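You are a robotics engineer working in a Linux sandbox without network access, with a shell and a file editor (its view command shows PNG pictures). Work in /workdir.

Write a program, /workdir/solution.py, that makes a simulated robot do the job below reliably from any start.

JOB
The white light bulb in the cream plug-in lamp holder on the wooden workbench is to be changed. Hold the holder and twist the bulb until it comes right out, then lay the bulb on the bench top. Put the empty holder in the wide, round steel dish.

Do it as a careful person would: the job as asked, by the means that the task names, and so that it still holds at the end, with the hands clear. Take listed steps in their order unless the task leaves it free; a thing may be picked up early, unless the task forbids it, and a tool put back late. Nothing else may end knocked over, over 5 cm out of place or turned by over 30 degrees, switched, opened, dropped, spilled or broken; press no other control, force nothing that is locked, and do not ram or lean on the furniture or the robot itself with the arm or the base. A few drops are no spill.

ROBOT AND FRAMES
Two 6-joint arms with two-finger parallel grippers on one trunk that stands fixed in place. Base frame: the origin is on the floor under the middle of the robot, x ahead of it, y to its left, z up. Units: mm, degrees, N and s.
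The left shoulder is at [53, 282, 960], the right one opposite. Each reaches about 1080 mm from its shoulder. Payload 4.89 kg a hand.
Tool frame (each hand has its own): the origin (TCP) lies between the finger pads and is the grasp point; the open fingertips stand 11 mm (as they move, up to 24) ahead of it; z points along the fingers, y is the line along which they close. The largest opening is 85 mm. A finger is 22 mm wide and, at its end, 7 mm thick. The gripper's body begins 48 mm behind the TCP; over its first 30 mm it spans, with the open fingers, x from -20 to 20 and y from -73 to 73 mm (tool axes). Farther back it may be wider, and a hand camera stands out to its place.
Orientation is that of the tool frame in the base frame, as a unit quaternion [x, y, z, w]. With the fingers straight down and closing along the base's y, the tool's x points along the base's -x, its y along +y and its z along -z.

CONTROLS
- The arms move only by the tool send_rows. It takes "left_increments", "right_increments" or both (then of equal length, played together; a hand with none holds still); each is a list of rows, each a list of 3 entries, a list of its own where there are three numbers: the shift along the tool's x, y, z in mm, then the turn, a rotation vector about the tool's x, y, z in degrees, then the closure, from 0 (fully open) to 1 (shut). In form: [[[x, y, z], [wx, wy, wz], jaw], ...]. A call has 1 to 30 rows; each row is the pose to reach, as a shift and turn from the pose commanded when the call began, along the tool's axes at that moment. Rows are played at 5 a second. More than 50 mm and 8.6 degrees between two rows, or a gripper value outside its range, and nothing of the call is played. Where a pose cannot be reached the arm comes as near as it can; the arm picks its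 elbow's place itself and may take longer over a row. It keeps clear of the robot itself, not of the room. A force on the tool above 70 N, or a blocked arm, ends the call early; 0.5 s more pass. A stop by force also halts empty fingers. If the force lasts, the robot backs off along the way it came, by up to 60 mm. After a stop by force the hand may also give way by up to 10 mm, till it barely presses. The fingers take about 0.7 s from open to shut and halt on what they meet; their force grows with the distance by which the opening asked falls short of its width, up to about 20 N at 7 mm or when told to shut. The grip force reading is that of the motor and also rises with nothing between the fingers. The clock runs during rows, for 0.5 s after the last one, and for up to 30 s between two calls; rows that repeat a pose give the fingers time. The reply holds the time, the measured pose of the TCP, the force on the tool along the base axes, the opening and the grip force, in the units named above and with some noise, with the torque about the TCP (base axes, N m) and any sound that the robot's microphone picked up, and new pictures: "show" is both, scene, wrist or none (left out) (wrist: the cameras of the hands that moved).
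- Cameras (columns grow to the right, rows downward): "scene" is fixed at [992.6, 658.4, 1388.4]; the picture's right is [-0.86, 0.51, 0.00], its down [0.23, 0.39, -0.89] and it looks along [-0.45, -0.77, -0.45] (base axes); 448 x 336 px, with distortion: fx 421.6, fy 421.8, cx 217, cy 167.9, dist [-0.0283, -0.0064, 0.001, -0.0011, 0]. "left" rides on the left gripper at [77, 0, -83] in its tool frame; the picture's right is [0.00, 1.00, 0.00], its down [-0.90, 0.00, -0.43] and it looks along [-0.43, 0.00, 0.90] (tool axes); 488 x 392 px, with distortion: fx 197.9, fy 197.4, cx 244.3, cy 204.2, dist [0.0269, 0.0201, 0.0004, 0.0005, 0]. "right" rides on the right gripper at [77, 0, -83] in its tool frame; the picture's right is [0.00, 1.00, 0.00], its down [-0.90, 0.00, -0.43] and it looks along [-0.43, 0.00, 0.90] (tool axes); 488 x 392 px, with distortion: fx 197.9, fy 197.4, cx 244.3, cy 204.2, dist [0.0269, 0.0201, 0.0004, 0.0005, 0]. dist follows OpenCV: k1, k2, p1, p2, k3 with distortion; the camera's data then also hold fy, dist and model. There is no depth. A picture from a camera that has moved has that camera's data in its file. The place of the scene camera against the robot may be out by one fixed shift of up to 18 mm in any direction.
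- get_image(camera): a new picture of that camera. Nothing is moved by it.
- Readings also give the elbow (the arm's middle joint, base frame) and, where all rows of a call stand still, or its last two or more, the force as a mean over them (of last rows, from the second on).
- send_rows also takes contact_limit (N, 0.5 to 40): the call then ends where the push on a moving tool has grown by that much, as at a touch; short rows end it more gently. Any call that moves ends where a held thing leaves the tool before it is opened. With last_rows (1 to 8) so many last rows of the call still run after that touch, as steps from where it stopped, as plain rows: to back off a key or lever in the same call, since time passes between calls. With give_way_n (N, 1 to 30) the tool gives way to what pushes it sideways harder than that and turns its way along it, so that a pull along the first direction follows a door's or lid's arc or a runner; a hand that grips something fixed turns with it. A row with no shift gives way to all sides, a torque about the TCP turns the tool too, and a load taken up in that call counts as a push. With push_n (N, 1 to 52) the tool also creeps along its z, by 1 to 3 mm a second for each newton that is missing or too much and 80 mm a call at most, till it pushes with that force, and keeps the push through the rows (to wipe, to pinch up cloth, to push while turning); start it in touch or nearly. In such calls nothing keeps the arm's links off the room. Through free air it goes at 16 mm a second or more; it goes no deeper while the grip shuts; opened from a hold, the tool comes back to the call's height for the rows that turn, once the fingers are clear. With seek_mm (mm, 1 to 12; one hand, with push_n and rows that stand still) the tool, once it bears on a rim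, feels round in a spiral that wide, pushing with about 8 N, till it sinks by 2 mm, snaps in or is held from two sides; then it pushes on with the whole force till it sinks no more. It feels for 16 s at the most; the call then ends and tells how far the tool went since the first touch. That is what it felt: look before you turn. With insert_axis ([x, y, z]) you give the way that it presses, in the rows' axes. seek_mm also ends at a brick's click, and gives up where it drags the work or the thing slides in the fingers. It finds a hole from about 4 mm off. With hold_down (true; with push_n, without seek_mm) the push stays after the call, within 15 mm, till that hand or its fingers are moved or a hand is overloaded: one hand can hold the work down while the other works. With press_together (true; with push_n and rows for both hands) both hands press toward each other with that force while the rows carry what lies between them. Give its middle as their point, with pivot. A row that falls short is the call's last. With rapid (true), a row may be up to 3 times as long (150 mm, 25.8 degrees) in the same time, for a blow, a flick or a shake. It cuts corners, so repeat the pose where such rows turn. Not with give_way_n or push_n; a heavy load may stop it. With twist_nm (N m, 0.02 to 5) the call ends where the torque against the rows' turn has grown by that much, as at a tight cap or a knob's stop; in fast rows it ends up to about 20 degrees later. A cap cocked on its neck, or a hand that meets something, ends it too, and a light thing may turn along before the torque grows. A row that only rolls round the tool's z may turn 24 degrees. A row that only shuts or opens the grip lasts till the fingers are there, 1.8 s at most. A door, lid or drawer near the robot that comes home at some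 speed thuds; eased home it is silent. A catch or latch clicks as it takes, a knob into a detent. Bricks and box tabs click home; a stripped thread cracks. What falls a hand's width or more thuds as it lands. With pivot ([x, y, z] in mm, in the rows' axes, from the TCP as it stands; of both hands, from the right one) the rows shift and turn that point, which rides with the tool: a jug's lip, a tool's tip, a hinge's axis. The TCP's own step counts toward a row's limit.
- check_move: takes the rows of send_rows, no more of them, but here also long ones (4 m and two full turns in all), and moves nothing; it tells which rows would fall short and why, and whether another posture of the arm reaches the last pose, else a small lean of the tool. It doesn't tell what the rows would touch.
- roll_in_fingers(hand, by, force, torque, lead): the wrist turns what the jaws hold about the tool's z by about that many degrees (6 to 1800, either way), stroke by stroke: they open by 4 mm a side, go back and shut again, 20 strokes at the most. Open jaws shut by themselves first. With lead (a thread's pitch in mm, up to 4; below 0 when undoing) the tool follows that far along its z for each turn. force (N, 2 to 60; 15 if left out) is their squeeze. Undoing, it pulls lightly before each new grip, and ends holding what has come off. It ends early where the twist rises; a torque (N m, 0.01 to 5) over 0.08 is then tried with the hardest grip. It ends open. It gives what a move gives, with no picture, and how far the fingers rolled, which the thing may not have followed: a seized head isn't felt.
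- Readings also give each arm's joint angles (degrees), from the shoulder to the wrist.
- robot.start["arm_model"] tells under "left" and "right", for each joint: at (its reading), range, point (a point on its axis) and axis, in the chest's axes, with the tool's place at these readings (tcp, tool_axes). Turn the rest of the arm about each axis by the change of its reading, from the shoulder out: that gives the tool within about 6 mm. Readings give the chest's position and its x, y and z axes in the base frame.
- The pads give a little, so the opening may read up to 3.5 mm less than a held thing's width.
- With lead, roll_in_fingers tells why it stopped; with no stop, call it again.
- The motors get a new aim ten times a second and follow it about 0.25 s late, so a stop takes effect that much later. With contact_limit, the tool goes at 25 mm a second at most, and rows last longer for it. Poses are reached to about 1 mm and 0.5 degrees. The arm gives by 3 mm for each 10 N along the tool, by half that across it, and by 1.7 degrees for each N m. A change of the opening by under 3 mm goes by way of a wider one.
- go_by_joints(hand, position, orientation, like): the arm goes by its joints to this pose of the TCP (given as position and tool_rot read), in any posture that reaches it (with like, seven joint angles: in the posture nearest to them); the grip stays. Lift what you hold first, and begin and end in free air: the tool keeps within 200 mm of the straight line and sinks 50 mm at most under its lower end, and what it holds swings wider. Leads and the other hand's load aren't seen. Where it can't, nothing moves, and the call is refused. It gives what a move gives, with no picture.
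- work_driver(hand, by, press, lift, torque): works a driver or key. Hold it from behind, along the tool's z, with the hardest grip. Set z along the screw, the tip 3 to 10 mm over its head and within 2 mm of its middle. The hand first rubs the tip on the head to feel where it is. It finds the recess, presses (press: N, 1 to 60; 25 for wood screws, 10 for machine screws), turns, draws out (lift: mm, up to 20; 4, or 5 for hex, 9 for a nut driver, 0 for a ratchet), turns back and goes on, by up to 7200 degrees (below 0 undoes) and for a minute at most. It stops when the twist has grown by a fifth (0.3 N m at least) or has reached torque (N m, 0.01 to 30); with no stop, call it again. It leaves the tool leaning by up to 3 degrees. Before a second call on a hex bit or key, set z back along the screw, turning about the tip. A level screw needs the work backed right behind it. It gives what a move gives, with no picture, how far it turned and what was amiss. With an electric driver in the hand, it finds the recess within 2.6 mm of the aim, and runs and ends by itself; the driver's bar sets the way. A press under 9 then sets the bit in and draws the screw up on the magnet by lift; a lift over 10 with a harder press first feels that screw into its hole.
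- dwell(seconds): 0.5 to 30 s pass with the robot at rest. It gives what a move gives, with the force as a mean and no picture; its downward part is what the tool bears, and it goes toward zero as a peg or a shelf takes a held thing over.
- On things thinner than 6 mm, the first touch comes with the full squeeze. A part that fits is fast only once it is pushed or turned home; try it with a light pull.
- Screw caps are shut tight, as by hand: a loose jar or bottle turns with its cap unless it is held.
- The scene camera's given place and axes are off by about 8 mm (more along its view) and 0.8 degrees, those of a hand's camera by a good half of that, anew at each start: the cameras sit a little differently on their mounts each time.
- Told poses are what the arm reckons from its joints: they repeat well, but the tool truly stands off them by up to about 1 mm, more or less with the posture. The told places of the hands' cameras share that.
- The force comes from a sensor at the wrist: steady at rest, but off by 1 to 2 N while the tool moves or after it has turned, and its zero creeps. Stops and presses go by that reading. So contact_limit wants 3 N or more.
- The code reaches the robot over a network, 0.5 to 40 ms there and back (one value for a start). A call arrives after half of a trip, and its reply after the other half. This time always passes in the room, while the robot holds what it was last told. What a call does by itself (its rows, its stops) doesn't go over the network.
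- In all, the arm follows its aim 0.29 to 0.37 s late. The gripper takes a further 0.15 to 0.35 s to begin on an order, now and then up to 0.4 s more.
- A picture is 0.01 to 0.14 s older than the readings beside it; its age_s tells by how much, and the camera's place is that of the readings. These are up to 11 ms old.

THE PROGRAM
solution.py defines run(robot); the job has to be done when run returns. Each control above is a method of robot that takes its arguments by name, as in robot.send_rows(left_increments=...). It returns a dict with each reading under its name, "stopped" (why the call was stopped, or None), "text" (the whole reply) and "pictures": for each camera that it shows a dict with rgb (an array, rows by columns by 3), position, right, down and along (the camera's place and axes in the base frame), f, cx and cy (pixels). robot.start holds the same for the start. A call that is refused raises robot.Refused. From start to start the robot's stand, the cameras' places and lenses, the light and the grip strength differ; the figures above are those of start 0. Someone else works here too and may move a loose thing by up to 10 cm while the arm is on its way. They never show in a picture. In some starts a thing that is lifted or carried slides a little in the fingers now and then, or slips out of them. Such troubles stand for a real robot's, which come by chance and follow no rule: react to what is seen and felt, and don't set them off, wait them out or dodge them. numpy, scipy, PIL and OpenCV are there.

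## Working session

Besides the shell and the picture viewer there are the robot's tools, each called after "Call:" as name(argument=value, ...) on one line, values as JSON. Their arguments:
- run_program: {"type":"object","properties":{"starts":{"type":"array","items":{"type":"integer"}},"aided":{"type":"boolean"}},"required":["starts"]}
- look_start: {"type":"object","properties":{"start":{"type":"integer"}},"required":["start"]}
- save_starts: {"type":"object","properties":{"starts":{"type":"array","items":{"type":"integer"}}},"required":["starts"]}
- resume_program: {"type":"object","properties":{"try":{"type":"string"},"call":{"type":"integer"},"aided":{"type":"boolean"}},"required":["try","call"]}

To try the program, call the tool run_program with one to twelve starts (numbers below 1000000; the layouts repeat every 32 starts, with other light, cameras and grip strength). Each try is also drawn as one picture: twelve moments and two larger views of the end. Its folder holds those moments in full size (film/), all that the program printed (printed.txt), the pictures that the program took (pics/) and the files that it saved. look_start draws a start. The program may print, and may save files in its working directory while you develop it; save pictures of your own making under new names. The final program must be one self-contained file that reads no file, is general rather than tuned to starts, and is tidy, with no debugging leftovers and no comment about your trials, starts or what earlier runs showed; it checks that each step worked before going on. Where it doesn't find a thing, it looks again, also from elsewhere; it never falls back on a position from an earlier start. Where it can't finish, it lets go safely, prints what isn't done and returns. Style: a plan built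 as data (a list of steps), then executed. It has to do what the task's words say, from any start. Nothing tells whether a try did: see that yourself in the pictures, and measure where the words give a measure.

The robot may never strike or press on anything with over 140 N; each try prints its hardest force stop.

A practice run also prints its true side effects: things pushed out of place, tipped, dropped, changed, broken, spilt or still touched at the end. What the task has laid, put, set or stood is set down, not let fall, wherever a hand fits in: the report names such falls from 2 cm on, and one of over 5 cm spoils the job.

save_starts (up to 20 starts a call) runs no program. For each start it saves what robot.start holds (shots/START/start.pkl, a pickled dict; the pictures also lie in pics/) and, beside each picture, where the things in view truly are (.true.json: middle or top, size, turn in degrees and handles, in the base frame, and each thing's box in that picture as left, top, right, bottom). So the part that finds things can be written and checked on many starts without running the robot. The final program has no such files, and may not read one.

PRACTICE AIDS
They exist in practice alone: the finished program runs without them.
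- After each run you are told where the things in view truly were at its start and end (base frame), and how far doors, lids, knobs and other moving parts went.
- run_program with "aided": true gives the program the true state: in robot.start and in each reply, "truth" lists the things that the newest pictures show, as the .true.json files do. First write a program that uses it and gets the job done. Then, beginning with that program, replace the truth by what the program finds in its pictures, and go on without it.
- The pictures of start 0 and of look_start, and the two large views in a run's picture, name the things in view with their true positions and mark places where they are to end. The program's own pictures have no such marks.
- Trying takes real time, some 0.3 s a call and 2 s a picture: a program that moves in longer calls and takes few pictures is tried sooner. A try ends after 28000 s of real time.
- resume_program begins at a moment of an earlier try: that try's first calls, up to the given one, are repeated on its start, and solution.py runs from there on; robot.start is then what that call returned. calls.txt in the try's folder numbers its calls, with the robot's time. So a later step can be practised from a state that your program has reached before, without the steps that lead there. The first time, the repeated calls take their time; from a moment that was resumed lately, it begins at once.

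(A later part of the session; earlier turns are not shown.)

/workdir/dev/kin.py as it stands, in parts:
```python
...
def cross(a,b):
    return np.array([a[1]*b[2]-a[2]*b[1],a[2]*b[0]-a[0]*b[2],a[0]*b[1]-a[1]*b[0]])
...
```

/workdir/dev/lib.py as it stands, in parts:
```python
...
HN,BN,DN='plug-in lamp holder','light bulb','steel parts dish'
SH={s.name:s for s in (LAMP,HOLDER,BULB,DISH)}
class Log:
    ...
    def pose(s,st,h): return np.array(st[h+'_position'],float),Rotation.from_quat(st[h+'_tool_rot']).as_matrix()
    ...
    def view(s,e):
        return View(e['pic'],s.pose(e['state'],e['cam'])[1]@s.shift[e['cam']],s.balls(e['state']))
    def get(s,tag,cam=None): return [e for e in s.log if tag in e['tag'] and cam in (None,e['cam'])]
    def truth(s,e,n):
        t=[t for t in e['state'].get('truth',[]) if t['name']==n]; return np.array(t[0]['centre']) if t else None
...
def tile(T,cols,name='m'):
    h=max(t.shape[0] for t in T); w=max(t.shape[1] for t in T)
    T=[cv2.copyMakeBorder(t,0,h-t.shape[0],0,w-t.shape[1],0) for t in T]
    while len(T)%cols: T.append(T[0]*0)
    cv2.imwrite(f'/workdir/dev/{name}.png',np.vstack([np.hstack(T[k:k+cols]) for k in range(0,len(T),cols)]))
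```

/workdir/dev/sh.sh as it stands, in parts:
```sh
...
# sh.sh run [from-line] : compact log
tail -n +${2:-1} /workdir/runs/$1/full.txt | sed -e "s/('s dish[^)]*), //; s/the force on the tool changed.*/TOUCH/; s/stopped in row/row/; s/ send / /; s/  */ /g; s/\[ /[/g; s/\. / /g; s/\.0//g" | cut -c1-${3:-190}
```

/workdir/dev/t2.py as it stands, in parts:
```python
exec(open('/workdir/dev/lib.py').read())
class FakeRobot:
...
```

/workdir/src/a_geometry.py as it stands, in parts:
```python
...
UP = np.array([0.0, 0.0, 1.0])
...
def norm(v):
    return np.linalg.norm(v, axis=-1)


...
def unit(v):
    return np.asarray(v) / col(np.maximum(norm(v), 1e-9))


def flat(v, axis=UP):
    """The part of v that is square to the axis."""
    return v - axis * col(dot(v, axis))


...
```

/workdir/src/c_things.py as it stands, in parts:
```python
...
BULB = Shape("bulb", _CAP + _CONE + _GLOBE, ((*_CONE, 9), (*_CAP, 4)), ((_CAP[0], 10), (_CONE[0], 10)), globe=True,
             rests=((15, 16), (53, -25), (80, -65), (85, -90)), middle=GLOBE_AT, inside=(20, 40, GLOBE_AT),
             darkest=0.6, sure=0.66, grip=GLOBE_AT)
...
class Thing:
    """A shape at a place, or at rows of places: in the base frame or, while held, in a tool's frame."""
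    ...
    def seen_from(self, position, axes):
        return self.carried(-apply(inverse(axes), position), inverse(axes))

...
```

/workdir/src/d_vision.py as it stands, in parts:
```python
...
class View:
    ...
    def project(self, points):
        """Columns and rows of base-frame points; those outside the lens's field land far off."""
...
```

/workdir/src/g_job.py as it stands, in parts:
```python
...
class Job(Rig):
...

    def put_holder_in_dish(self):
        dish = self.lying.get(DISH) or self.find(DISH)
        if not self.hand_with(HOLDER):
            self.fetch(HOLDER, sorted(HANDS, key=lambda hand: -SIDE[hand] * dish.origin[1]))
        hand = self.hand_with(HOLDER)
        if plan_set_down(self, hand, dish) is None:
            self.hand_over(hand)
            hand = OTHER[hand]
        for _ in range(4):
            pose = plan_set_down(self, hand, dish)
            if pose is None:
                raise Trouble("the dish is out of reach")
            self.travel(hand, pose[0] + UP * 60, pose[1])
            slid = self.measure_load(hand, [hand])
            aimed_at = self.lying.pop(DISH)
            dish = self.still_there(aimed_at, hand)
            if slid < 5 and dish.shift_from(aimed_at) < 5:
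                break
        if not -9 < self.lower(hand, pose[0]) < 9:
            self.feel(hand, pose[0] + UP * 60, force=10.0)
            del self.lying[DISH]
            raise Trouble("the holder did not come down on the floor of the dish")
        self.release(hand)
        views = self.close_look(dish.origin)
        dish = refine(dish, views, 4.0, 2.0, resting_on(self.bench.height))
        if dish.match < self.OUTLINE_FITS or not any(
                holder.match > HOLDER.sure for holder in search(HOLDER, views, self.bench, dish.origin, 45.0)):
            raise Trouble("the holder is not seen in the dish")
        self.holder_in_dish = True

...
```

Call:
run_program(starts=[32,35,36,38,42,20,21,22], aided=true)

```text
start 32: the program ran to its end; ended at 206 s after 72 calls; force stops 0; side effects: none; picture: runs/013_start32/film.png
truly, at the start (base frame, mm): plug-in lamp holder middle [873.0, 133.0, 901.0], turned 56.0 degrees; steel parts dish middle [830.0, -200.0, 901.0], turned 0.0 degrees; pencil middle [723.0, 30.0, 884.0], turned -82.0 degrees; order card middle [743.0, -350.0, 880.0], turned -96.0 degrees
truly, at the end (base frame, mm): plug-in lamp holder middle [830.0, -205.0, 912.0], turned 77.0 degrees; steel parts dish middle [830.0, -200.0, 901.0], turned 0.0 degrees; order card middle [743.0, -350.0, 880.0], turned -96.0 degrees; order card middle [768.0, -510.0, 880.0], turned -86.0 degrees; light bulb middle [772.0, 213.0, 905.0], turned 111.0 degrees; rubber stamp middle [898.0, -510.0, 919.0], turned -85.0 degrees; ink pad middle [898.0, -380.0, 888.0], turned 0.0 degrees
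truly, parts that move: right finishing bench drawer slides from 0 (shut) to 385 (open) mm: 0 at the start, 0 to 0 on the way, 0 at the end; parcel scale tare button slides from 0 (shut) to 2 (open) mm: -0 at the start, -0 to -0 on the way, -0 at the end; glass cleaner trigger turns from 0 (shut) to 20 (open) degrees: -0 at the start, -0 to -0 on the way, -0 at the end; vice jaw slides from 0 (shut) to 80 (open) mm: -0 at the start, -0 to -0 on the way, -0 at the end
Done: the bulb lies on the bench top and the empty holder is in the dish.

start 35: the program ran to its end; ended at 204 s after 70 calls; force stops 0; side effects: none; picture: runs/013_start35/film.png
truly, at the start (base frame, mm): plug-in lamp holder middle [873.0, 133.0, 901.0], turned 56.0 degrees; steel parts dish middle [830.0, -200.0, 901.0], turned 0.0 degrees; pencil middle [723.0, 30.0, 884.0], turned -82.0 degrees; light bulb middle [874.0, 60.0, 918.0], turned 56.0 degrees; sanding block middle [798.0, 510.0, 895.0], turned -20.0 degrees; bare pine moulding middle [913.0, 350.0, 888.0], turned 90.0 degrees
truly, at the end (base frame, mm): plug-in lamp holder middle [829.0, -203.0, 912.0], turned 77.0 degrees; steel parts dish middle [830.0, -200.0, 901.0], turned 0.0 degrees; order card middle [743.0, -350.0, 880.0], turned -96.0 degrees; order card middle [768.0, -510.0, 880.0], turned -86.0 degrees; light bulb middle [774.0, 209.0, 905.0], turned 99.0 degrees; rubber stamp middle [898.0, -510.0, 919.0], turned -85.0 degrees; ink pad middle [898.0, -380.0, 888.0], turned 0.0 degrees; bare pine moulding middle [913.0, 350.0, 888.0], turned 90.0 degrees
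truly, parts that move: right finishing bench drawer slides from 0 (shut) to 385 (open) mm: 0 at the start, 0 to 0 on the way, 0 at the end; glass cleaner trigger turns from 0 (shut) to 20 (open) degrees: -0 at the start, -0 to -0 on the way, -0 at the end; parcel scale tare button slides from 0 (shut) to 2 (open) mm: -0 at the start, -0 to -0 on the way, -0 at the end; vice jaw slides from 0 (shut) to 80 (open) mm: -0 at the start, -0 to -0 on the way, -0 at the end
Done: the bulb lies on the bench top and the empty holder is in the dish.

start 36: the program ran to its end; ended at 467 s after 188 calls; force stops 0; side effects: none; picture: runs/013_start36/film.png
truly, at the start (base frame, mm): plug-in lamp holder middle [973.0, 133.0, 901.0], turned 56.0 degrees; steel parts dish middle [930.0, -200.0, 901.0], turned 0.0 degrees; pencil middle [823.0, 30.0, 884.0], turned -82.0 degrees
truly, at the end (base frame, mm): plug-in lamp holder middle [933.0, -200.0, 912.0], turned 97.0 degrees; steel parts dish middle [930.0, -200.0, 901.0], turned 0.0 degrees; order card middle [843.0, -350.0, 880.0], turned -96.0 degrees; order card middle [868.0, -510.0, 880.0], turned -86.0 degrees; sanding block middle [898.0, 510.0, 895.0], turned -20.0 degrees; light bulb middle [871.0, 212.0, 905.0], turned 52.0 degrees; ink pad middle [998.0, -380.0, 888.0], turned 0.0 degrees; rubber stamp middle [998.0, -510.0, 919.0], turned -85.0 degrees; bare pine moulding middle [1013.0, 350.0, 888.0], turned 90.0 degrees; vice jaw middle [783.0, 770.0, 950.0], slid to -0.0 (shut 0.0, open 80.0); vice screw bar middle [708.0, 770.0, 926.0], turned to -0.0 degrees (shut 0.0, open 200.0)
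truly, parts that move: vice jaw slides from 0 (shut) to 80 (open) mm: -0 at the start, -0 to -0 on the way, -0 at the end; vice screw bar turns from 0 (shut) to 200 (open) degrees: -0 at the start, -0 to -0 on the way, -0 at the end; glass cleaner trigger turns from 0 (shut) to 20 (open) degrees: -0 at the start, -0 to -0 on the way, -0 at the end; parcel scale tare button slides from 0 (shut) to 2 (open) mm: -0 at the start, -0 to -0 on the way, -0 at the end
put the holder in the dish: the holder is not seen in the dish
put the holder in the dish: the holder is no longer where it was seen
put the holder in the dish: no hand reaches the holder
put the holder in the dish: the right hand did not get hold of the holder
put the holder in the dish: no hand reaches the holder
put the holder in the dish: the right hand did not get hold of the holder
put the holder in the dish: no hand reaches the holder
put the holder in the dish: the holder is no longer where it was seen
put the holder in the dish: no hand reaches the holder
put the holder in the dish: the right hand did not get hold of the holder
put the holder in the dish: no hand reaches the holder
put the holder in the dish: the right hand did not get hold of the holder
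Not done: put the holder in the dish.

start 38: the program ran to its end; ended at 256 s after 99 calls; force stops 0; side effects: none; picture: runs/013_start38/film.png
truly, at the start (base frame, mm): plug-in lamp holder middle [873.0, 133.0, 901.0], turned 56.0 degrees; steel parts dish middle [830.0, -200.0, 901.0], turned 0.0 degrees; pencil middle [723.0, 30.0, 884.0], turned -82.0 degrees
truly, at the end (base frame, mm): plug-in lamp holder middle [829.0, -203.0, 912.0], turned 77.0 degrees; steel parts dish middle [830.0, -200.0, 901.0], turned 0.0 degrees; order card middle [743.0, -350.0, 880.0], turned -96.0 degrees; order card middle [768.0, -510.0, 880.0], turned -86.0 degrees; light bulb middle [775.0, 213.0, 905.0], turned 109.0 degrees; ink pad middle [898.0, -380.0, 888.0], turned 0.0 degrees; rubber stamp middle [898.0, -510.0, 919.0], turned -85.0 degrees
truly, parts that move: right finishing bench drawer slides from 0 (shut) to 385 (open) mm: 0 at the start, 0 to 0 on the way, 0 at the end; parcel scale tare button slides from 0 (shut) to 2 (open) mm: -0 at the start, -0 to -0 on the way, -0 at the end; vice jaw slides from 0 (shut) to 80 (open) mm: -0 at the start, -0 to -0 on the way, -0 at the end; vice screw bar turns from 0 (shut) to 200 (open) degrees: -0 at the start, -0 to -0 on the way, -0 at the end
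twist the bulb right out: the lamp did not look right in the left hand
Done: the bulb lies on the bench top and the empty holder is in the dish.

start 42: the program ran to its end; ended at 534 s after 213 calls; force stops 0; side effects: none; picture: runs/013_start42/film.png
truly, at the start (base frame, mm): plug-in lamp holder middle [973.0, 133.0, 901.0], turned 56.0 degrees; steel parts dish middle [930.0, -200.0, 901.0], turned 0.0 degrees
truly, at the end (base frame, mm): plug-in lamp holder middle [933.0, -200.0, 912.0], turned 117.0 degrees; steel parts dish middle [930.0, -200.0, 901.0], turned 0.0 degrees; order card middle [843.0, -350.0, 880.0], turned -96.0 degrees; order card middle [868.0, -510.0, 880.0], turned -86.0 degrees; sanding block middle [898.0, 510.0, 895.0], turned -20.0 degrees; light bulb middle [870.0, 209.0, 905.0], turned 39.0 degrees; rubber stamp middle [998.0, -510.0, 919.0], turned -85.0 degrees; ink pad middle [1009.0, -385.0, 888.0], turned -3.0 degrees; bare pine moulding middle [1013.0, 350.0, 888.0], turned 90.0 degrees
truly, parts that move: vice jaw slides from 0 (shut) to 80 (open) mm: -0 at the start, -0 to -0 on the way, -0 at the end; vice screw bar turns from 0 (shut) to 200 (open) degrees: -0 at the start, -0 to -0 on the way, -0 at the end; glass cleaner trigger turns from 0 (shut) to 20 (open) degrees: -0 at the start, -0 to -0 on the way, -0 at the end; parcel scale tare button slides from 0 (shut) to 2 (open) mm: -0 at the start, -0 to -0 on the way, -0 at the end
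put the holder in the dish: the holder did not come down on the floor of the dish
put the holder in the dish: the holder is not seen in the dish
put the holder in the dish: the right hand did not get hold of the holder
put the holder in the dish: the holder has shifted
put the holder in the dish: the holder is no longer where it was seen
put the holder in the dish: the holder has shifted
put the holder in the dish: no hand reaches the holder
put the holder in the dish: the holder has shifted
put the holder in the dish: the right hand did not get hold of the holder
put the holder in the dish: the holder is no longer where it was seen
put the holder in the dish: no hand reaches the holder
put the holder in the dish: the holder has shifted
Not done: put the holder in the dish.

start 20: the program ran to its end; ended at 214 s after 78 calls; force stops 0; side effects: none; picture: runs/013_start20/film.png
truly, at the start (base frame, mm): plug-in lamp holder middle [923.0, 133.0, 901.0], turned 56.0 degrees; steel parts dish middle [880.0, -200.0, 901.0], turned 0.0 degrees; order card middle [793.0, -350.0, 880.0], turned -96.0 degrees
truly, at the end (base frame, mm): plug-in lamp holder middle [880.0, -196.0, 912.0], turned 98.0 degrees; steel parts dish middle [880.0, -200.0, 901.0], turned 0.0 degrees; order card middle [793.0, -350.0, 880.0], turned -96.0 degrees; order card middle [818.0, -510.0, 880.0], turned -86.0 degrees; light bulb middle [825.0, 211.0, 905.0], turned 93.0 degrees; rubber stamp middle [948.0, -510.0, 919.0], turned -85.0 degrees; ink pad middle [948.0, -380.0, 888.0], turned 0.0 degrees; bare pine moulding middle [963.0, 350.0, 888.0], turned 90.0 degrees
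truly, parts that move: glass cleaner trigger turns from 0 (shut) to 20 (open) degrees: -0 at the start, -0 to -0 on the way, -0 at the end; parcel scale tare button slides from 0 (shut) to 2 (open) mm: -0 at the start, -0 to -0 on the way, -0 at the end; vice jaw slides from 0 (shut) to 80 (open) mm: -0 at the start, -0 to -0 on the way, -0 at the end; vice screw bar turns from 0 (shut) to 200 (open) degrees: -0 at the start, -0 to -0 on the way, -0 at the end
Done: the bulb lies on the bench top and the empty holder is in the dish.

start 21: the program ran to its end; ended at 422 s after 116 calls; force stops 0; side effects: none; picture: runs/013_start21/film.png
truly, at the start (base frame, mm): plug-in lamp holder middle [923.0, 133.0, 901.0], turned 56.0 degrees; steel parts dish middle [880.0, -200.0, 901.0], turned 0.0 degrees
truly, at the end (base frame, mm): 
truly, parts that move: glass cleaner trigger turns from 0 (shut) to 20 (open) degrees: -0 at the start, -0 to -0 on the way, -0 at the end; parcel scale tare button slides from 0 (shut) to 2 (open) mm: -0 at the start, -0 to -0 on the way, -0 at the end; vice jaw slides from 0 (shut) to 80 (open) mm: -0 at the start, -0 to -0 on the way, -0 at the end; vice screw bar turns from 0 (shut) to 200 (open) degrees: -0 at the start, -0 to -0 on the way, -0 at the end
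twist the bulb right out: the lamp is gone from the left hand
twist the bulb right out: the lamp is gone from the left hand
put the holder in the dish: the holder did not look right in the left hand
put the holder in the dish: there is no pose in which the hands can pass the holder
put the holder in the dish: there is no pose in which the hands can pass the holder
put the holder in the dish: there is no pose in which the hands can pass the holder
put the holder in the dish: there is no pose in which the hands can pass the holder
put the holder in the dish: there is no pose in which the hands can pass the holder
put the holder in the dish: there is no pose in which the hands can pass the holder
put the holder in the dish: there is no pose in which the hands can pass the holder
put the holder in the dish: there is no pose in which the hands can pass the holder
put the holder in the dish: there is no pose in which the hands can pass the holder
Not done: put the holder in the dish.

start 22: the program ran to its end; ended at 275 s after 97 calls; force stops 0; side effects: none; picture: runs/013_start22/film.png
truly, at the start (base frame, mm): plug-in lamp holder middle [923.0, 133.0, 901.0], turned 56.0 degrees; steel parts dish middle [880.0, -200.0, 901.0], turned 0.0 degrees; pencil middle [773.0, 30.0, 884.0], turned -82.0 degrees; order card middle [793.0, -350.0, 880.0], turned -96.0 degrees
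truly, at the end (base frame, mm): plug-in lamp holder middle [872.0, -190.0, 912.0], turned 68.0 degrees; steel parts dish middle [880.0, -200.0, 901.0], turned 0.0 degrees; order card middle [793.0, -350.0, 880.0], turned -96.0 degrees; order card middle [818.0, -510.0, 880.0], turned -86.0 degrees; sanding block middle [848.0, 510.0, 895.0], turned -20.0 degrees; light bulb middle [818.0, 215.0, 905.0], turned 113.0 degrees; ink pad middle [948.0, -380.0, 888.0], turned 0.0 degrees; rubber stamp middle [948.0, -510.0, 919.0], turned -85.0 degrees; bare pine moulding middle [963.0, 350.0, 888.0], turned 90.0 degrees; vice jaw middle [733.0, 770.0, 950.0], slid to -0.0 (shut 0.0, open 80.0); vice screw bar middle [658.0, 770.0, 926.0], turned to -0.0 degrees (shut 0.0, open 200.0)
truly, parts that move: parcel scale tare button slides from 0 (shut) to 2 (open) mm: -0 at the start, -0 to -0 on the way, -0 at the end; vice jaw slides from 0 (shut) to 80 (open) mm: -0 at the start, -0 to -0 on the way, -0 at the end; vice screw bar turns from 0 (shut) to 200 (open) degrees: -0 at the start, -0 to -0 on the way, -0 at the end
put the holder in the dish: the holder did not look right in the left hand
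Done: the bulb lies on the bench top and the empty holder is in the dish.
```

```bash
cd /workdir; for r in 013_start36 013_start42; do echo == $r; grep -n "put_holder_in_dish/close_look \|put_holder_in_dish/lower\|put_holder_in_dish/still\|put_holder_in_dish/measure_load\|FIT dish\|TROUBLE\|SEARCH.*holder" runs/$r/full.txt | head -24 | sed -e "s/('s dish[^)]*), //; s/, ('t bulb[^)]*)//; s/the force on the tool changed.*/TOUCH/; s/put_holder_in_dish//; s/  */ /g; s/\.0//g" | cut -c1-210; done
```

```text
== 013_start36
104: 189.3 #64 PIC 22 /measure_load right [('holder', [934, -198, 973], 75)]
107: 189.3 #65 PIC 23 /still_there right [('holder', [934, -198, 973], 75)]
108: 189.3 FIT dish m=0.69 at [ 929.6 -199.7 902.7] az 155 sl 89 err [-0.4 0.3 1.7]
109: 192 #66 send /lower/feel right 8 [ 902.8 -202.9 960.5] z [ 2. 0. -10.] w 39.7 q [ 5. 51. 46. 106. 89. -5.] F [-0.8, 1.2, -0.2] 
110: 195.3 #67 send /lower/feel right 17 [ 902.6 -204.1 933. ] z [ 2. 0. -10.] w 39.7 q [ 5. 52. 48. 110. 89. -5.] F [0.5, -0.6, 1.1] stopped in row 14 (right hand): TOUCH
114: 203.1 #71 PIC 24 /close_look right [('holder', [933, -200, 912], 84)]
116: 206.7 #73 PIC 25 /close_look right [('holder', [933, -200, 912], 84)]
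117: 206.7 FIT dish m=0.54 at [ 930.2 -200.6 902.1] az -88 sl 89 err [ 0.2 -0.6 1.1]
118: 206.7 SEARCH 1.3s holder m=0.54 at [ 933.2 -200.2 911.1] az -171 sl 5 err [ 0.2 -0.2 -0.9] | holder m=0.37 at [ 921.4 -237.3 897.3] az 7 sl 1 err [-11.6 -37.3 -14.7] | holder m=0.34 at [ 949.2 -212.6 907.9
119: 206.7 TROUBLE
130: 223.6 SEARCH 1s holder m=0.68 at [ 849.7 -298.7 902. ] az 174 sl -1 err [-83.3 -98.7 -10. ] | holder m=0.58 at [ 833.5 -295.1 897.6] az -7 sl 1 err [-99.5 -95.1 -14.4] | holder m=0.58 at [ 826.7 -301.1 933
138: 233.3 TROUBLE
149: 248 SEARCH 1.2s holder m=0.72 at [ 934.6 -198.3 909.8] az -171 sl 4 err [ 1.6 1.7 -2.2] | holder m=0.66 at [ 850.5 -460.1 904.1] az 4 sl 2 err [ -82.5 -260.1 -7.9] | holder m=0.59 at [ 954.2 -324.2 897.7] 
153: 252.3 TROUBLE
162: 262 SEARCH 0.9s holder m=0.67 at [ 850.1 -297. 902.2] az 174 sl -0 err [-82.9 -97. -9.8] | holder m=0.64 at [1003.2 -69.6 904.8] az -86 sl -1 err [ 70.2 130.4 -7.2] | holder m=0.59 at [ 827.4 -301. 935. ] 
174: 280.8 TROUBLE
185: 295.4 SEARCH 1.2s holder m=0.72 at [ 933.7 -198.9 910.7] az -171 sl 5 err [ 0.7 1.1 -1.3] | holder m=0.66 at [ 850.3 -460.3 903.4] az 4 sl 3 err [ -82.7 -260.3 -8.6] | holder m=0.63 at [ 865.3 -452.3 911.5
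189: 299.8 TROUBLE
198: 309.4 SEARCH 0.7s holder m=0.65 at [ 849.7 -299. 902.5] az 174 sl -1 err [-83.3 -99. -9.5] | holder m=0.63 at [1002.3 -69.6 905.2] az -86 sl -1 err [ 69.3 130.4 -6.8] | holder m=0.58 at [ 833.4 -297.2 899.
210: 328.2 TROUBLE
221: 342.8 SEARCH 1.3s holder m=0.72 at [ 934.1 -198.6 910.2] az -171 sl 5 err [ 1.1 1.4 -1.8] | holder m=0.65 at [ 865.5 -453. 910.1] az -176 sl -2 err [ -67.5 -253. -1.9] | holder m=0.59 at [ 953.3 -324.1 899
225: 347.1 TROUBLE
234: 356.7 SEARCH 0.7s holder m=0.69 at [ 850. -297.5 904. ] az 174 sl -1 err [-83. -97.5 -8. ] | holder m=0.64 at [ 847.3 -325.1 902.1] az 174 sl -1 err [ -85.7 -125.1 -9.9] | holder m=0.63 at [1004.6 -68.4 90
242: 365.4 TROUBLE
== 013_start42
99: 186.6 #60 PIC 20 /measure_load right [('holder', [930, -201, 975], 69)]
102: 186.6 #61 PIC 21 /still_there right [('holder', [930, -201, 975], 69)]
103: 186.6 FIT dish m=0.67 at [ 931.1 -200.5 901.8] az -137 sl 90 err [ 1.1 -0.5 0.8]
106: 189.2 #63 PIC 22 /measure_load right [('holder', [932, -200, 983], 84)]
109: 189.2 #64 PIC 23 /still_there right [('holder', [932, -200, 983], 84)]
110: 189.2 FIT dish m=0.71 at [ 930.5 -200.5 901.5] az 120 sl 90 err [ 0.5 -0.5 0.5]
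111: 191.8 #65 send /lower/feel right 7 [ 898.7 -206.4 964.2] z [ 4. 1. -9.] w 39.6 q [ 5. 43. 66. 133. 88. -5.] F [-0.4, 1.1, 0.1] 
112: 196.2 #66 send /lower/feel right 18 [ 898.9 -205.7 923.6] z [ 4. 1. -9.] w 39.6 q [ 5. 45. 68. 138. 88. -5.] F [0.3, -0.8, 0.3] 
114: 199.9 TROUBLE
127: 212.2 #74 PIC 26 /measure_load right [('holder', [930, -200, 983], 80)]
130: 212.2 #75 PIC 27 /still_there right [('holder', [930, -200, 983], 80)]
131: 212.2 FIT dish m=0.65 at [ 930.3 -200.5 902. ] az 128 sl 89 err [ 0.3 -0.5 1. ]
134: 214.7 #77 PIC 28 /measure_load right [('holder', [932, -200, 978], 80)]
137: 214.7 #78 PIC 29 /still_there right [('holder', [932, -200, 978], 80)]
138: 214.7 FIT dish m=0.65 at [ 930.1 -200.7 901.7] az 124 sl 89 err [ 0.1 -0.7 0.7]
139: 217.4 #79 send /lower/feel right 7 [ 903.9 -216.1 961.6] z [ 4. 2. -9.] w 39.6 q [ 1. 44. 64. 130. 78. -26.] F [0.1, -0.1, -0.3] 
140: 221.5 #80 send /lower/feel right 17 [ 905. -216.1 925.5] z [ 4. 2. -9.] w 39.6 q [ 1. 46. 67. 135. 78. -26.] F [0, 0.6, -0.3] stopped in row 17 (right hand): TOUCH
144: 230.1 #84 PIC 30 /close_look right [('holder', [933, -200, 912], 84)]
146: 233.8 #86 PIC 31 /close_look right [('holder', [933, -200, 912], 84)]
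147: 233.8 FIT dish m=0.52 at [ 931. -201. 901.8] az -49 sl 90 err [ 1. -1. 0.8]
148: 233.8 SEARCH 1s holder m=0.54 at [ 933.4 -202.1 911.9] az -150 sl 7 err [ 0.4 -2.1 -0.1] | holder m=0.46 at [ 919.7 -212.2 912.6] az 37 sl -10 err [-13.3 -12.2 0.6] | holder m=0.41 at [ 914.4 -212.9 929.9]
149: 233.8 TROUBLE
160: 250.6 SEARCH 1.1s holder m=0.69 at [ 954.9 -341.4 906.2] az 88 sl -6 err [ 21.9 -141.4 -5.8] | holder m=0.63 at [ 849.9 -298.1 903. ] az 174 sl -0 err [-83.1 -98.1 -9. ] | holder m=0.63 at [ 968. -344.6 90
172: 271.7 TROUBLE
```

```bash
cd /workdir && cat > dev/fits.sh <<'EOF'
#!/bin/bash
# fits.sh run [pattern] : pictures, fits, troubles
grep "PIC\|FIT\|TROUBLE\|STEP\|left the tool${2:+\|$2}" /workdir/runs/$1/full.txt | grep -v "survey\|close_look" | sed -e "s/('s dish[^)]*)[, ]*//; s/the force on the tool changed.*/TOUCH/; s/put_holder_in_dish/PUT/; s/twist_bulb_out/TW/; s/measure_load/ML/; s/  */ /g; s/\.0//g; s/\[ /[/g; s/'//g; s/ bench .*//; s/stopped in //; s/; the commanded.*//" | cut -c1-170
EOF
chmod +x dev/fits.sh; dev/fits.sh 013_start21 | head -90
```

```text
 0 STEP look over the
 12.4 STEP take the lamp by its holder
 35.9 #15 PIC 6 take_lamp/pick_up/still_there left [(holder, [923, 133, 901], 77), (t bulb, [924, 60, 918], 77)]
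 35.9 FIT lamp m=0.51 at [922.4 132.6 902.3] az -88 sl 12 err [-0.6 -0.4 1.3]
 39.5 #17 PIC 7 take_lamp/pick_up/still_there left [(holder, [923, 133, 901], 77), (t bulb, [924, 60, 918], 77)]
 39.5 FIT lamp m=0.57 at [922.6 133. 899.9] az -88 sl 14 err [-0.4 -0. -1.1]
 46.1 #21 PIC 8 take_lamp/pick_up/ML left [(holder, [923, 133, 937], 77), (t bulb, [924, 61, 954], 77)]
 46.1 FIT lamp m=0.55 at [922.8 132.4 937.1] az -89 sl 15 err [-0.2 -0.6 0.1]
 46.1 FIT lamp m=0.55 at [922.8 132.4 937.1] az -89 sl 15 err [-0.2 -0.6 0.1]
 46.1 STEP twist the bulb right out
 51.9 #22 send TW/travel left 11 [881.6 323.2 957.6] z [1. -6. -8.] w 0 q [-13. 46. 59. 103. 53. 58.] F [0.4, -0.1, 0.2] row 11 (left hand): the held thing left the tool
 51.9 TROUBLE
 51.9 STEP recover
 61.1 STEP take the lamp by its holder
 72.1 #31 PIC 11 take_lamp/pick_up/still_there left [(holder, [875, 273, 898], 83), (t bulb, [850, 203, 907], 83)]
 72.1 FIT lamp m=0.60 at [876. 271.6 899.2] az -110 sl 6 err [1. -1.4 1.2]
 75.8 #33 PIC 12 take_lamp/pick_up/still_there left [(holder, [875, 273, 898], 83), (t bulb, [850, 203, 907], 83)]
 75.8 FIT lamp m=0.57 at [875.7 272.3 898.3] az -109 sl 7 err [0.7 -0.7 0.3]
 82.5 #37 PIC 13 take_lamp/pick_up/ML left [(holder, [875, 272, 935], 83), (t bulb, [850, 203, 943], 83)]
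 82.5 FIT lamp m=0.56 at [875.4 271.7 934.1] az -110 sl 7 err [0.4 -0.3 -0.9]
 82.5 FIT lamp m=0.56 at [875.4 271.7 934.1] az -110 sl 7 err [0.4 -0.3 -0.9]
 82.5 STEP twist the bulb right out
 87.1 #38 send TW/travel left 7 [881.2 321. 956.4] z [1. -6. -8.] w 0 q [-13. 46. 60. 104. 53. 58.] F [-0.7, -0.4, -0.4] row 7 (left hand): the held thing left the tool
 87.1 TROUBLE
 87.1 STEP recover
 96.3 STEP take the lamp by its holder
 107.3 #47 PIC 16 take_lamp/pick_up/still_there left [(holder, [894, 288, 901], 85), (t bulb, [871, 217, 908], 85)]
 107.3 FIT lamp m=0.60 at [894.6 287.4 902.5] az -107 sl 4 err [0.6 -0.6 1.5]
 111 #49 PIC 17 take_lamp/pick_up/still_there left [(holder, [894, 288, 901], 85), (t bulb, [871, 217, 908], 85)]
 111 FIT lamp m=0.56 at [894.5 287.9 901.4] az -107 sl 5 err [0.5 -0.1 0.4]
 117.5 #53 PIC 18 take_lamp/pick_up/ML left [(holder, [894, 288, 937], 89), (t bulb, [872, 217, 939], 89)]
 117.5 FIT lamp m=0.51 at [894.1 286.8 937. ] az -107 sl 3 err [0.1 -1.2 -0. ]
 117.5 FIT lamp m=0.51 at [894. 286.8 936.9] az -107 sl 3 err [0. -1.2 -0.1]
 117.5 STEP twist the bulb right out
 121.4 #55 PIC 19 TW/ML left [(holder, [880, 307, 953], 62), (t bulb, [853, 247, 988], 62)]
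 121.4 FIT lamp m=0.56 at [880. 306.4 952.4] az -114 sl 28 err [-0. -0.6 -0.6]
 121.4 FIT lamp m=0.56 at [880.1 306.4 952.4] az -114 sl 28 err [0.1 -0.6 -0.6]
 128.6 #58 PIC 20 TW/ML left [(holder, [879, 308, 953], 62), (t bulb, [853, 247, 988], 62)]
 128.6 #59 PIC 21 TW/ML right [(holder, [879, 308, 953], 62), (t bulb, [853, 247, 988], 62)]
 128.6 FIT lamp m=0.45 at [879.6 308.8 955.2] az -114 sl 26 err [0.6 0.8 2.2]
 128.6 FIT lamp m=0.45 at [879.5 308.1 956. ] az -114 sl 26 err [0.5 0.1 3. ]
 176.2 #65 PIC 22 TW/ML left [(holder, [879, 306, 954], 63), (t bulb, [838, 214, 1005], 64)]
 176.2 FIT holder m=0.51 at [878.9 306.5 949.9] az -110 sl 19 err [-0.1 0.5 -4.1]
 176.2 FIT holder m=0.50 at [878.9 306.5 949.9] az -110 sl 19 err [-0.1 0.5 -4.1]
 176.2 #66 PIC 23 TW/ML right [(holder, [879, 306, 954], 63), (t bulb, [838, 214, 1005], 64)]
 176.2 FIT bulb m=0.51 at [837.8 215.2 1002.9] az -113 sl 25 err [-0.2 1.2 -2.1]
 176.2 FIT bulb m=0.51 at [837.8 215.2 1002.9] az -113 sl 25 err [-0.2 1.2 -2.1]
 176.2 STEP lay the bulb on the
 193.3 #71 PIC 24 lay_bulb/ML right [(holder, [879, 433, 940], 119), (t bulb, [821, 210, 959], 51)]
 193.3 FIT bulb m=0.52 at [820.1 208.9 959. ] az -108 sl 39 err [-0.9 -1.1 0. ]
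 193.3 FIT bulb m=0.52 at [820.2 208.9 959. ] az -108 sl 39 err [-0.8 -1.1 -0. ]
 212.3 STEP put the holder in the dish
 225.3 #82 PIC 27 PUT/hand_over/ML left [(holder, [893, 152, 937], 134), (t bulb, [824, 212, 905], 74)]
 225.3 FIT holder m=-00 at [918.8 181.9 954.7] az -163 sl 3 err [25.8 29.9 17.7]
 225.3 FIT holder m=-03 at [898.2 173.9 956.3] az -169 sl 10 err [5.2 21.9 19.3]
 237.6 TROUBLE
 237.6 STEP recover
 248.6 STEP put the holder in the dish
 262.8 #96 PIC 30 PUT/fetch/pick_up/still_there left [(holder, [962, 243, 921], 180), (t bulb, [824, 212, 905], 74)]
 262.8 FIT holder m=0.48 at [962.6 242.2 920.5] az 156 sl -89 err [0.6 -0.8 -0.5]
 266.4 #98 PIC 31 PUT/fetch/pick_up/still_there left [(holder, [962, 243, 921], 180), (t bulb, [824, 212, 905], 74)]
 266.4 FIT holder m=0.48 at [963.4 243.4 919.8] az -147 sl -88 err [1.4 0.4 -1.2]
 272.9 #102 PIC 32 PUT/fetch/pick_up/ML left [(holder, [962, 243, 955], 179), (t bulb, [824, 212, 905], 74)]
 272.9 FIT holder m=0.57 at [963.6 243.4 954.6] az -138 sl -88 err [1.6 0.4 -0.4]
 272.9 FIT holder m=0.58 at [964.3 242.9 953.9] az -164 sl -87 err [2.3 -0.1 -1.1]
 272.9 TROUBLE
 272.9 STEP recover
 289.1 STEP put the holder in the dish
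 289.1 TROUBLE
 289.1 STEP recover
 305.1 STEP put the holder in the dish
 305.1 TROUBLE
 305.1 STEP recover
 318.7 STEP put the holder in the dish
 318.7 TROUBLE
 318.7 STEP recover
 334.8 STEP put the holder in the dish
 334.8 TROUBLE
 334.8 STEP recover
 351.4 STEP put the holder in the dish
 351.4 TROUBLE
 351.4 STEP recover
 365.7 STEP put the holder in the dish
 365.7 TROUBLE
 365.7 STEP recover
 378.6 STEP put the holder in the dish
 378.6 TROUBLE
 378.6 STEP recover
 391.7 STEP put the holder in the dish
 391.7 TROUBLE
```

```bash
cd /workdir && dev/fits.sh 013_start38 | sed -n 5,28p; echo; dev/fits.sh 013_start22 | sed -n '/STEP put/,$p' | head -40
```

```text
 39.9 #17 PIC 7 take_lamp/pick_up/still_there left [(holder, [873, 133, 901], 77), (t bulb, [874, 60, 918], 77)]
 39.9 FIT lamp m=0.56 at [872.4 133.8 900.3] az -88 sl 14 err [-0.6 0.8 -0.7]
 46 #21 PIC 8 take_lamp/pick_up/ML left [(holder, [873, 133, 936], 77), (t bulb, [874, 60, 954], 77)]
 46 FIT lamp m=0.60 at [873. 133.8 937. ] az -89 sl 15 err [-0. 0.8 1. ]
 46 FIT lamp m=0.60 at [872.9 133.8 937. ] az -89 sl 15 err [-0.1 0.8 1. ]
 46 STEP twist the bulb right out
 52.9 #23 PIC 9 TW/ML left [(holder, [821, 334, 938], 97), (t bulb, [835, 261, 929], 97)]
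 52.9 FIT lamp m=0.19 at [818.3 334.1 941.5] az -99 sl 35 err [-2.7 0.1 3.5]
 52.9 FIT lamp m=04 at [810.7 353.7 953.7] az -86 sl 3 err [-10.3 19.7 15.7]
 63.4 TROUBLE
 63.4 STEP recover
 71.4 STEP take the lamp by its holder
 81.7 #36 PIC 12 take_lamp/pick_up/still_there left [(holder, [837, 243, 898], 83), (t bulb, [772, 207, 907], 83)]
 81.7 FIT lamp m=0.60 at [835.8 243.6 899.4] az -150 sl 8 err [-1.2 0.6 1.4]
 85.3 #38 PIC 13 take_lamp/pick_up/still_there left [(holder, [837, 243, 898], 83), (t bulb, [772, 207, 907], 83)]
 85.3 FIT lamp m=0.59 at [836.8 244. 898.8] az -150 sl 7 err [-0.2 1. 0.8]
 91.9 #42 PIC 14 take_lamp/pick_up/ML left [(holder, [836, 244, 934], 83), (t bulb, [772, 207, 942], 83)]
 91.9 FIT lamp m=0.56 at [836.8 244.1 933.9] az -150 sl 9 err [0.8 0.1 -0.1]
 91.9 FIT lamp m=0.60 at [836.8 244.1 933.9] az -150 sl 9 err [0.8 0.1 -0.1]
 91.9 STEP twist the bulb right out
 98.3 #44 PIC 15 TW/ML left [(holder, [816, 334, 958], 74), (t bulb, [820, 262, 978], 74)]
 98.3 FIT lamp m=0.60 at [815.9 334.3 958. ] az -87 sl 18 err [-0.1 0.3 0. ]
 98.3 FIT lamp m=0.60 at [815.9 334.3 958. ] az -87 sl 18 err [-0.1 0.3 0. ]
 101.6 #46 PIC 16 TW/ML left [(holder, [814, 335, 957], 66), (t bulb, [814, 267, 988], 66)]

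 148.4 STEP put the holder in the dish
 160.2 #53 PIC 18 PUT/hand_over/ML left [(holder, [851, 148, 953], 97), (t bulb, [818, 215, 905], 74)]
 160.2 FIT holder m=0.55 at [851.3 147.3 952. ] az -173 sl -6 err [0.3 -0.7 -1. ]
 160.2 FIT holder m=0.44 at [856.4 138.6 939.8] az -166 sl -17 err [5.4 -9.4 -13.2]
 162.3 #55 PIC 19 PUT/hand_over/ML left [(holder, [852, 140, 955], 91), (t bulb, [818, 215, 905], 74)]
 162.3 FIT holder m=0.42 at [852.4 139.1 953.4] az -160 sl -0 err [0.4 -0.9 -1.6]
 162.3 FIT holder m=0.42 at [855.7 133.5 944.9] az -153 sl -12 err [3.7 -6.5 -10.1]
 164.4 #57 PIC 20 PUT/hand_over/ML left [(holder, [853, 146, 964], 79), (t bulb, [818, 215, 905], 74)]
 164.4 FIT holder m=0.44 at [854.8 135.8 949.8] az -160 sl -0 err [1.8 -10.2 -14.2]
 164.4 FIT holder m=0.40 at [854.5 134.3 947.1] az -155 sl -5 err [1.5 -11.7 -16.9]
 169.3 #59 PIC 21 PUT/hand_over/ML left [(holder, [852, 146, 964], 79), (t bulb, [818, 215, 905], 74)]
 169.3 #60 PIC 22 PUT/hand_over/ML right [(holder, [853, 146, 964], 79), (t bulb, [818, 215, 905], 74)]
 169.3 FIT holder m=0.14 at [853.1 137.7 950.6] az -142 sl -19 err [0.1 -8.3 -13.4]
 169.3 FIT holder m=0.14 at [853.1 137.7 950.6] az -142 sl -19 err [0.1 -8.3 -13.4]
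 187.1 TROUBLE
 187.1 STEP recover
 205.5 STEP put the holder in the dish
 222.2 #77 PIC 25 PUT/fetch/pick_up/still_there left [(holder, [992, 232, 898], 84), (t bulb, [818, 215, 905], 74)]
 222.2 FIT holder m=0.56 at [991.2 233.3 898.9] az -50 sl 4 err [-0.8 1.3 0.9]
 225.9 #79 PIC 26 PUT/fetch/pick_up/still_there left [(holder, [992, 232, 898], 84), (t bulb, [818, 215, 905], 74)]
 225.9 FIT holder m=0.54 at [991.4 233. 898.3] az -50 sl 4 err [-0.6 1. 0.3]
 232.6 #83 PIC 27 PUT/fetch/pick_up/ML left [(holder, [992, 232, 934], 84), (t bulb, [818, 215, 905], 74)]
 232.6 FIT holder m=0.57 at [992. 232.6 932.7] az -50 sl 6 err [-0. 0.6 -1.3]
 232.6 FIT holder m=0.17 at [987.9 233.7 936.8] az -50 sl -25 err [-4.1 1.7 2.8]
 240.3 #85 PIC 28 PUT/ML left [(holder, [873, -190, 974], 76), (t bulb, [818, 215, 905], 74)]
 240.3 FIT holder m=0.58 at [873. -190. 972.2] az -49 sl 16 err [-0. 0. -1.8]
 240.3 FIT holder m=0.41 at [872. -188.1 973.1] az -53 sl -5 err [-1. 1.9 -0.9]
 240.3 #86 PIC 29 PUT/still_there left [(holder, [873, -190, 974], 76), (t bulb, [818, 215, 905], 74)]
 240.3 FIT dish m=0.82 at [878.9 -198.2 901.4] az -172 sl 89 err [-1.1 1.8 0.4]
 263.9 FIT dish m=0.60 at [879. -199.1 902.1] az -1 sl 90 err [-1. 0.9 1.1]
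 263.9 STEP take the hands clear
```

```bash
cd /workdir && cat > dev/t3.py <<'EOF'
exec(open('/workdir/dev/lib.py').read())
T=[]
for run,ids in (('013_start22',[18,20,22]),('013_start21',[22,27,32]),('013_start42',[20,22,30]),('013_start36',[24,25]),('013_start38',[9])):
    L=Log(run)
    for i in ids:
        e=L.log[i]; v=L.view(e); c=L.truth(e,HN); u,w=v.project(c[None,None]); x,y=int(u[0,0]),int(w[0,0])
        im=cv2.copyMakeBorder(e['pic']['rgb'][:,:,::-1].copy(),100,100,100,100,0)[y:y+200,x:x+200]
        im=cv2.resize(im,(400,400),interpolation=cv2.INTER_CUBIC); cv2.putText(im,f'{run[-2:]} {i}',(5,18),0,0.55,(0,255,255),1); T.append(im)
tile(T,4)
print([t for t in L.log[9]['state']['truth'] if t['name']==HN])
EOF
python3 dev/t3.py
```

```text
[{'name': 'plug-in lamp holder', 'centre': [821.0, 334.0, 938.0], 'size': [42.0, 42.0, 81.0], 'yaw': -128.0, 'tilt': 97, 'foot_top_z': [909.0, 966.0]}]
```

View /workdir/dev/m.png

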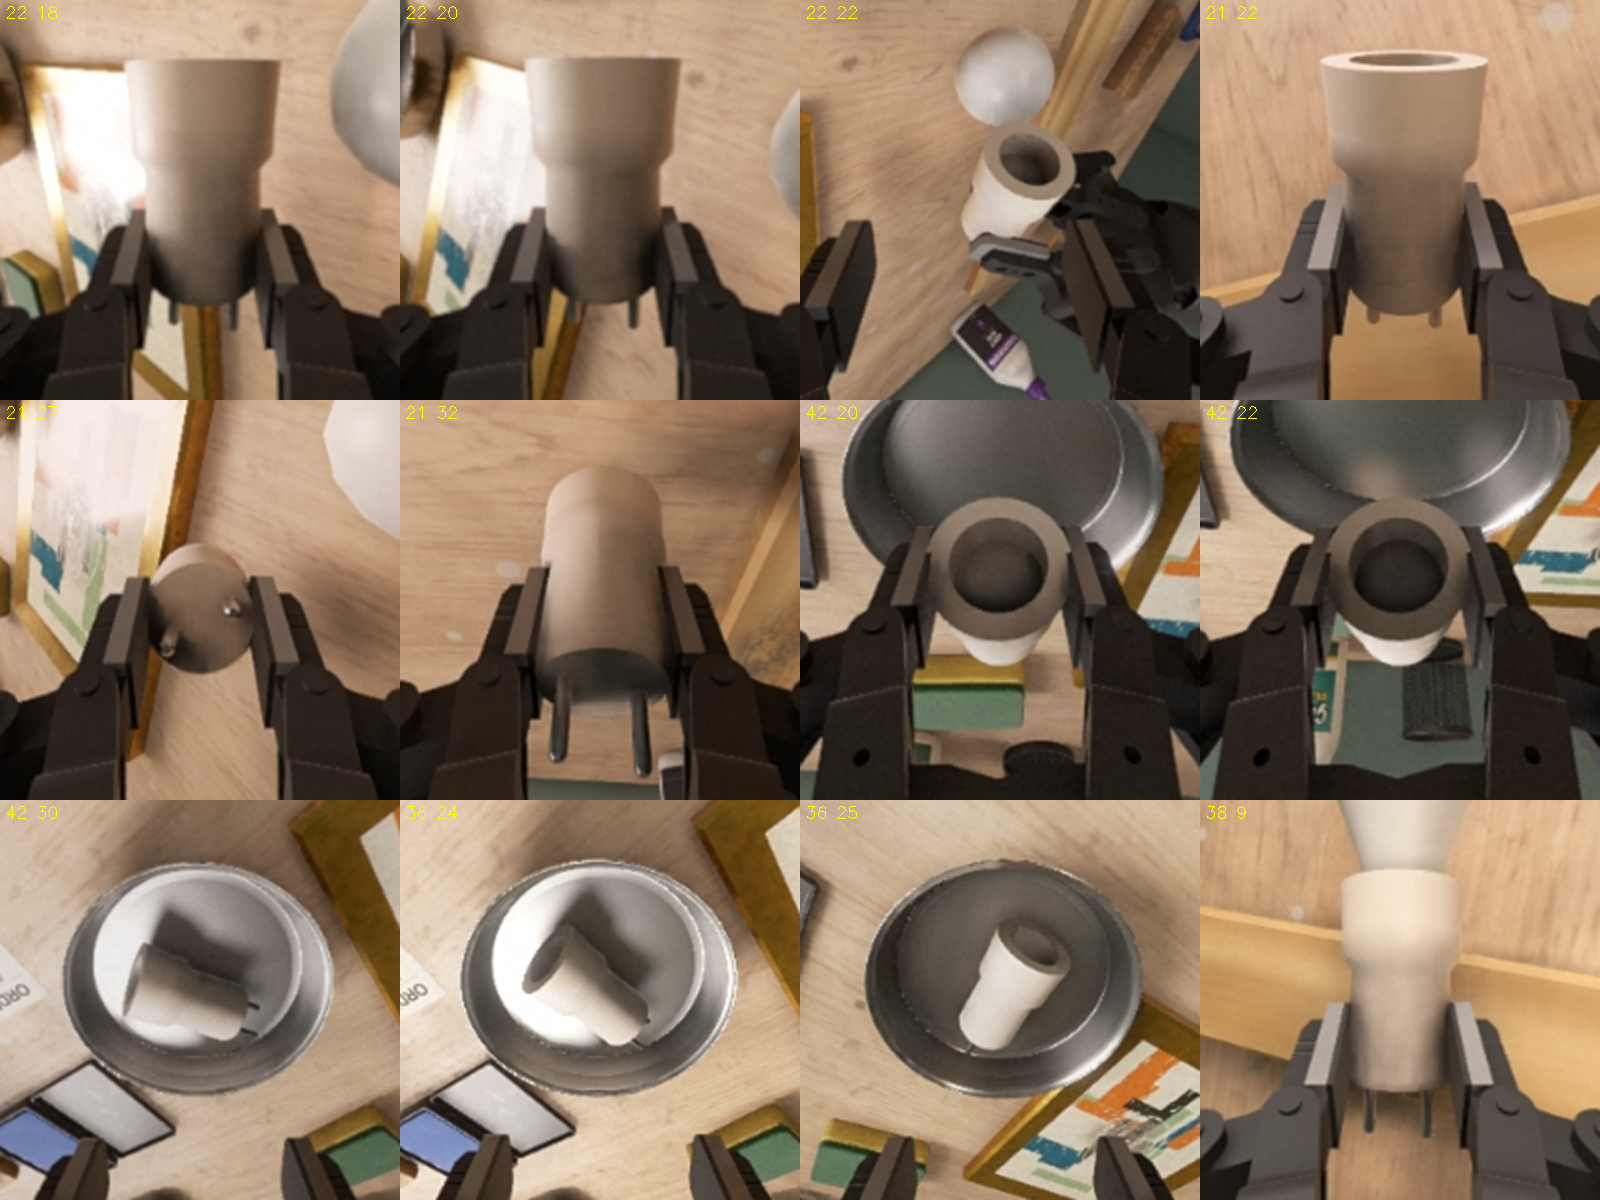

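```bash
cd /workdir && cat >> dev/lib.py <<'EOF'
def true_held(L,e,h):
    """true pose of the thing in hand h, base frame"""
    n,o,a=e['held'][h]; P,R=L.pose(e['state'],h); T={t['name']:t for t in e['state'].get('truth',[])}
    name=BN if n=='bulb' else HN
    if name not in T: return None
    c=np.array(T[name]['centre']); z=np.cos(np.radians(T[name]['tilt']))
    if n=='lamp' and BN in T:
        ax=unit(np.array(T[BN]['centre'])-c); ax=unit(flat(ax))*np.sqrt(1-z*z)+UP*z
    else:
        th=np.radians(np.arange(-180,180,0.25)); A=np.stack([np.cos(th),0*th,np.sin(th)],1); W=A@R.T
        s0=35. if n=='bulb' else -40.
        loc=R.T@(c-P); off=norm(flat(loc[None],A)) if n!='bulb' else norm(loc+A*19.5)
        ax=W[np.argmin(100*abs(W[:,2]-z)+2*(1-A@a)+0.2*off)]
    return Thing(SH[n],c-ax*(35. if n=='bulb' else -40.),ax)
EOF
cat > dev/t4.py <<'EOF'
exec(open('/workdir/dev/lib.py').read())
import os
for run in sorted(os.listdir('/workdir/runs')):
    if run<'011' : continue
    L=Log(run); out=[]; last={}
    for i,e in enumerate(L.log):
        if 'measure_load' not in e['tag'] or e['cam'] not in e['held']: continue
        h=e['cam']; t=true_held(L,e,h)
        if t is None: continue
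        k=t.seen_from(*L.pose(e['state'],h)); th=np.degrees(np.arctan2(k.axis[2],k.axis[0])); s=-k.origin@k.axis; d=np.cross(k.axis,k.origin)[1]
        key=(h,t.shape is BULB)
        cur=np.array([th,s,d])
        if 'pick_up' in e['tag'] or key not in last or np.any(abs(cur-last[key])>[3,2.5,2.5]): out.append('%d%s%s:%.0f/%.0f/%.0f%s'%(i,h[0],t.shape.name[0],th,s,d,'P' if 'pick_up' in e['tag'] else ''))
        last[key]=cur
    print(run[4:],' '.join(out))
EOF
python3 dev/t4.py
```

```text
start13 8ll:5/-48/-48P 13ll:4/-53/-12P 19rb:-92/55/-1 26rh:-27/-6/-7
start14 8ll:3/-53/-12P 13rb:-90/60/-1 21rh:-25/-6/-10
start15 8ll:3/-52/-16P 14rb:-90/55/-0 21rh:-26/-6/-8
start16 12ll:3/-53/-13P 17rb:-92/55/1 18rb:-93/50/1 21lh:9/-57/-11 25rh:-25/-5/-8
start17 8ll:3/-52/-15P 13rb:-91/56/1 21rh:-25/-7/-7
start18 8ll:3/-51/-13P 13rb:-92/54/1 14rb:-95/44/1 23rh:-25/-6/-9
start19 8ll:3/-51/-13P 12lh:6/-52/-12 13rb:-90/56/0 20rh:-25/-5/-8
start20 8ll:3/-52/-12P 14rb:-92/56/1 15rb:-93/54/1 22rh:-28/-5/-7
start21 8ll:3/-51/-12P 13ll:2/-51/-9P 18ll:8/-51/-9P 23rb:-92/56/0 27lh:97/-73/-5 32lh:76/-51/2P
start22 8ll:3/-53/-12P 13rb:-90/56/0 14rb:-94/51/3 18lh:13/-59/-12 27lh:15/-54/-13P
start32 8ll:4/-53/-12P 13rb:-90/57/-1 17lh:7/-56/-12 21rh:-26/-8/-7
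start35 8ll:7/-52/-11P 13rb:-92/56/0 20rh:-26/-5/-9
start36 10ll:9/-52/-16P 14lh:12/-53/-16 15rb:-89/56/-1 22rh:-25/-5/-10
start38 8ll:-0/-50/-10P 9ll:33/-59/-21 14ll:-6/-50/-10P 15ll:3/-52/-10 20rb:-90/57/-1 30rh:-26/-6/-8
start42 8ll:3/-51/-18P 13rb:-92/56/0 14rb:-88/55/-1 17lh:9/-54/-15 20rh:-31/-6/-7 26rh:-35/-5/-6
```

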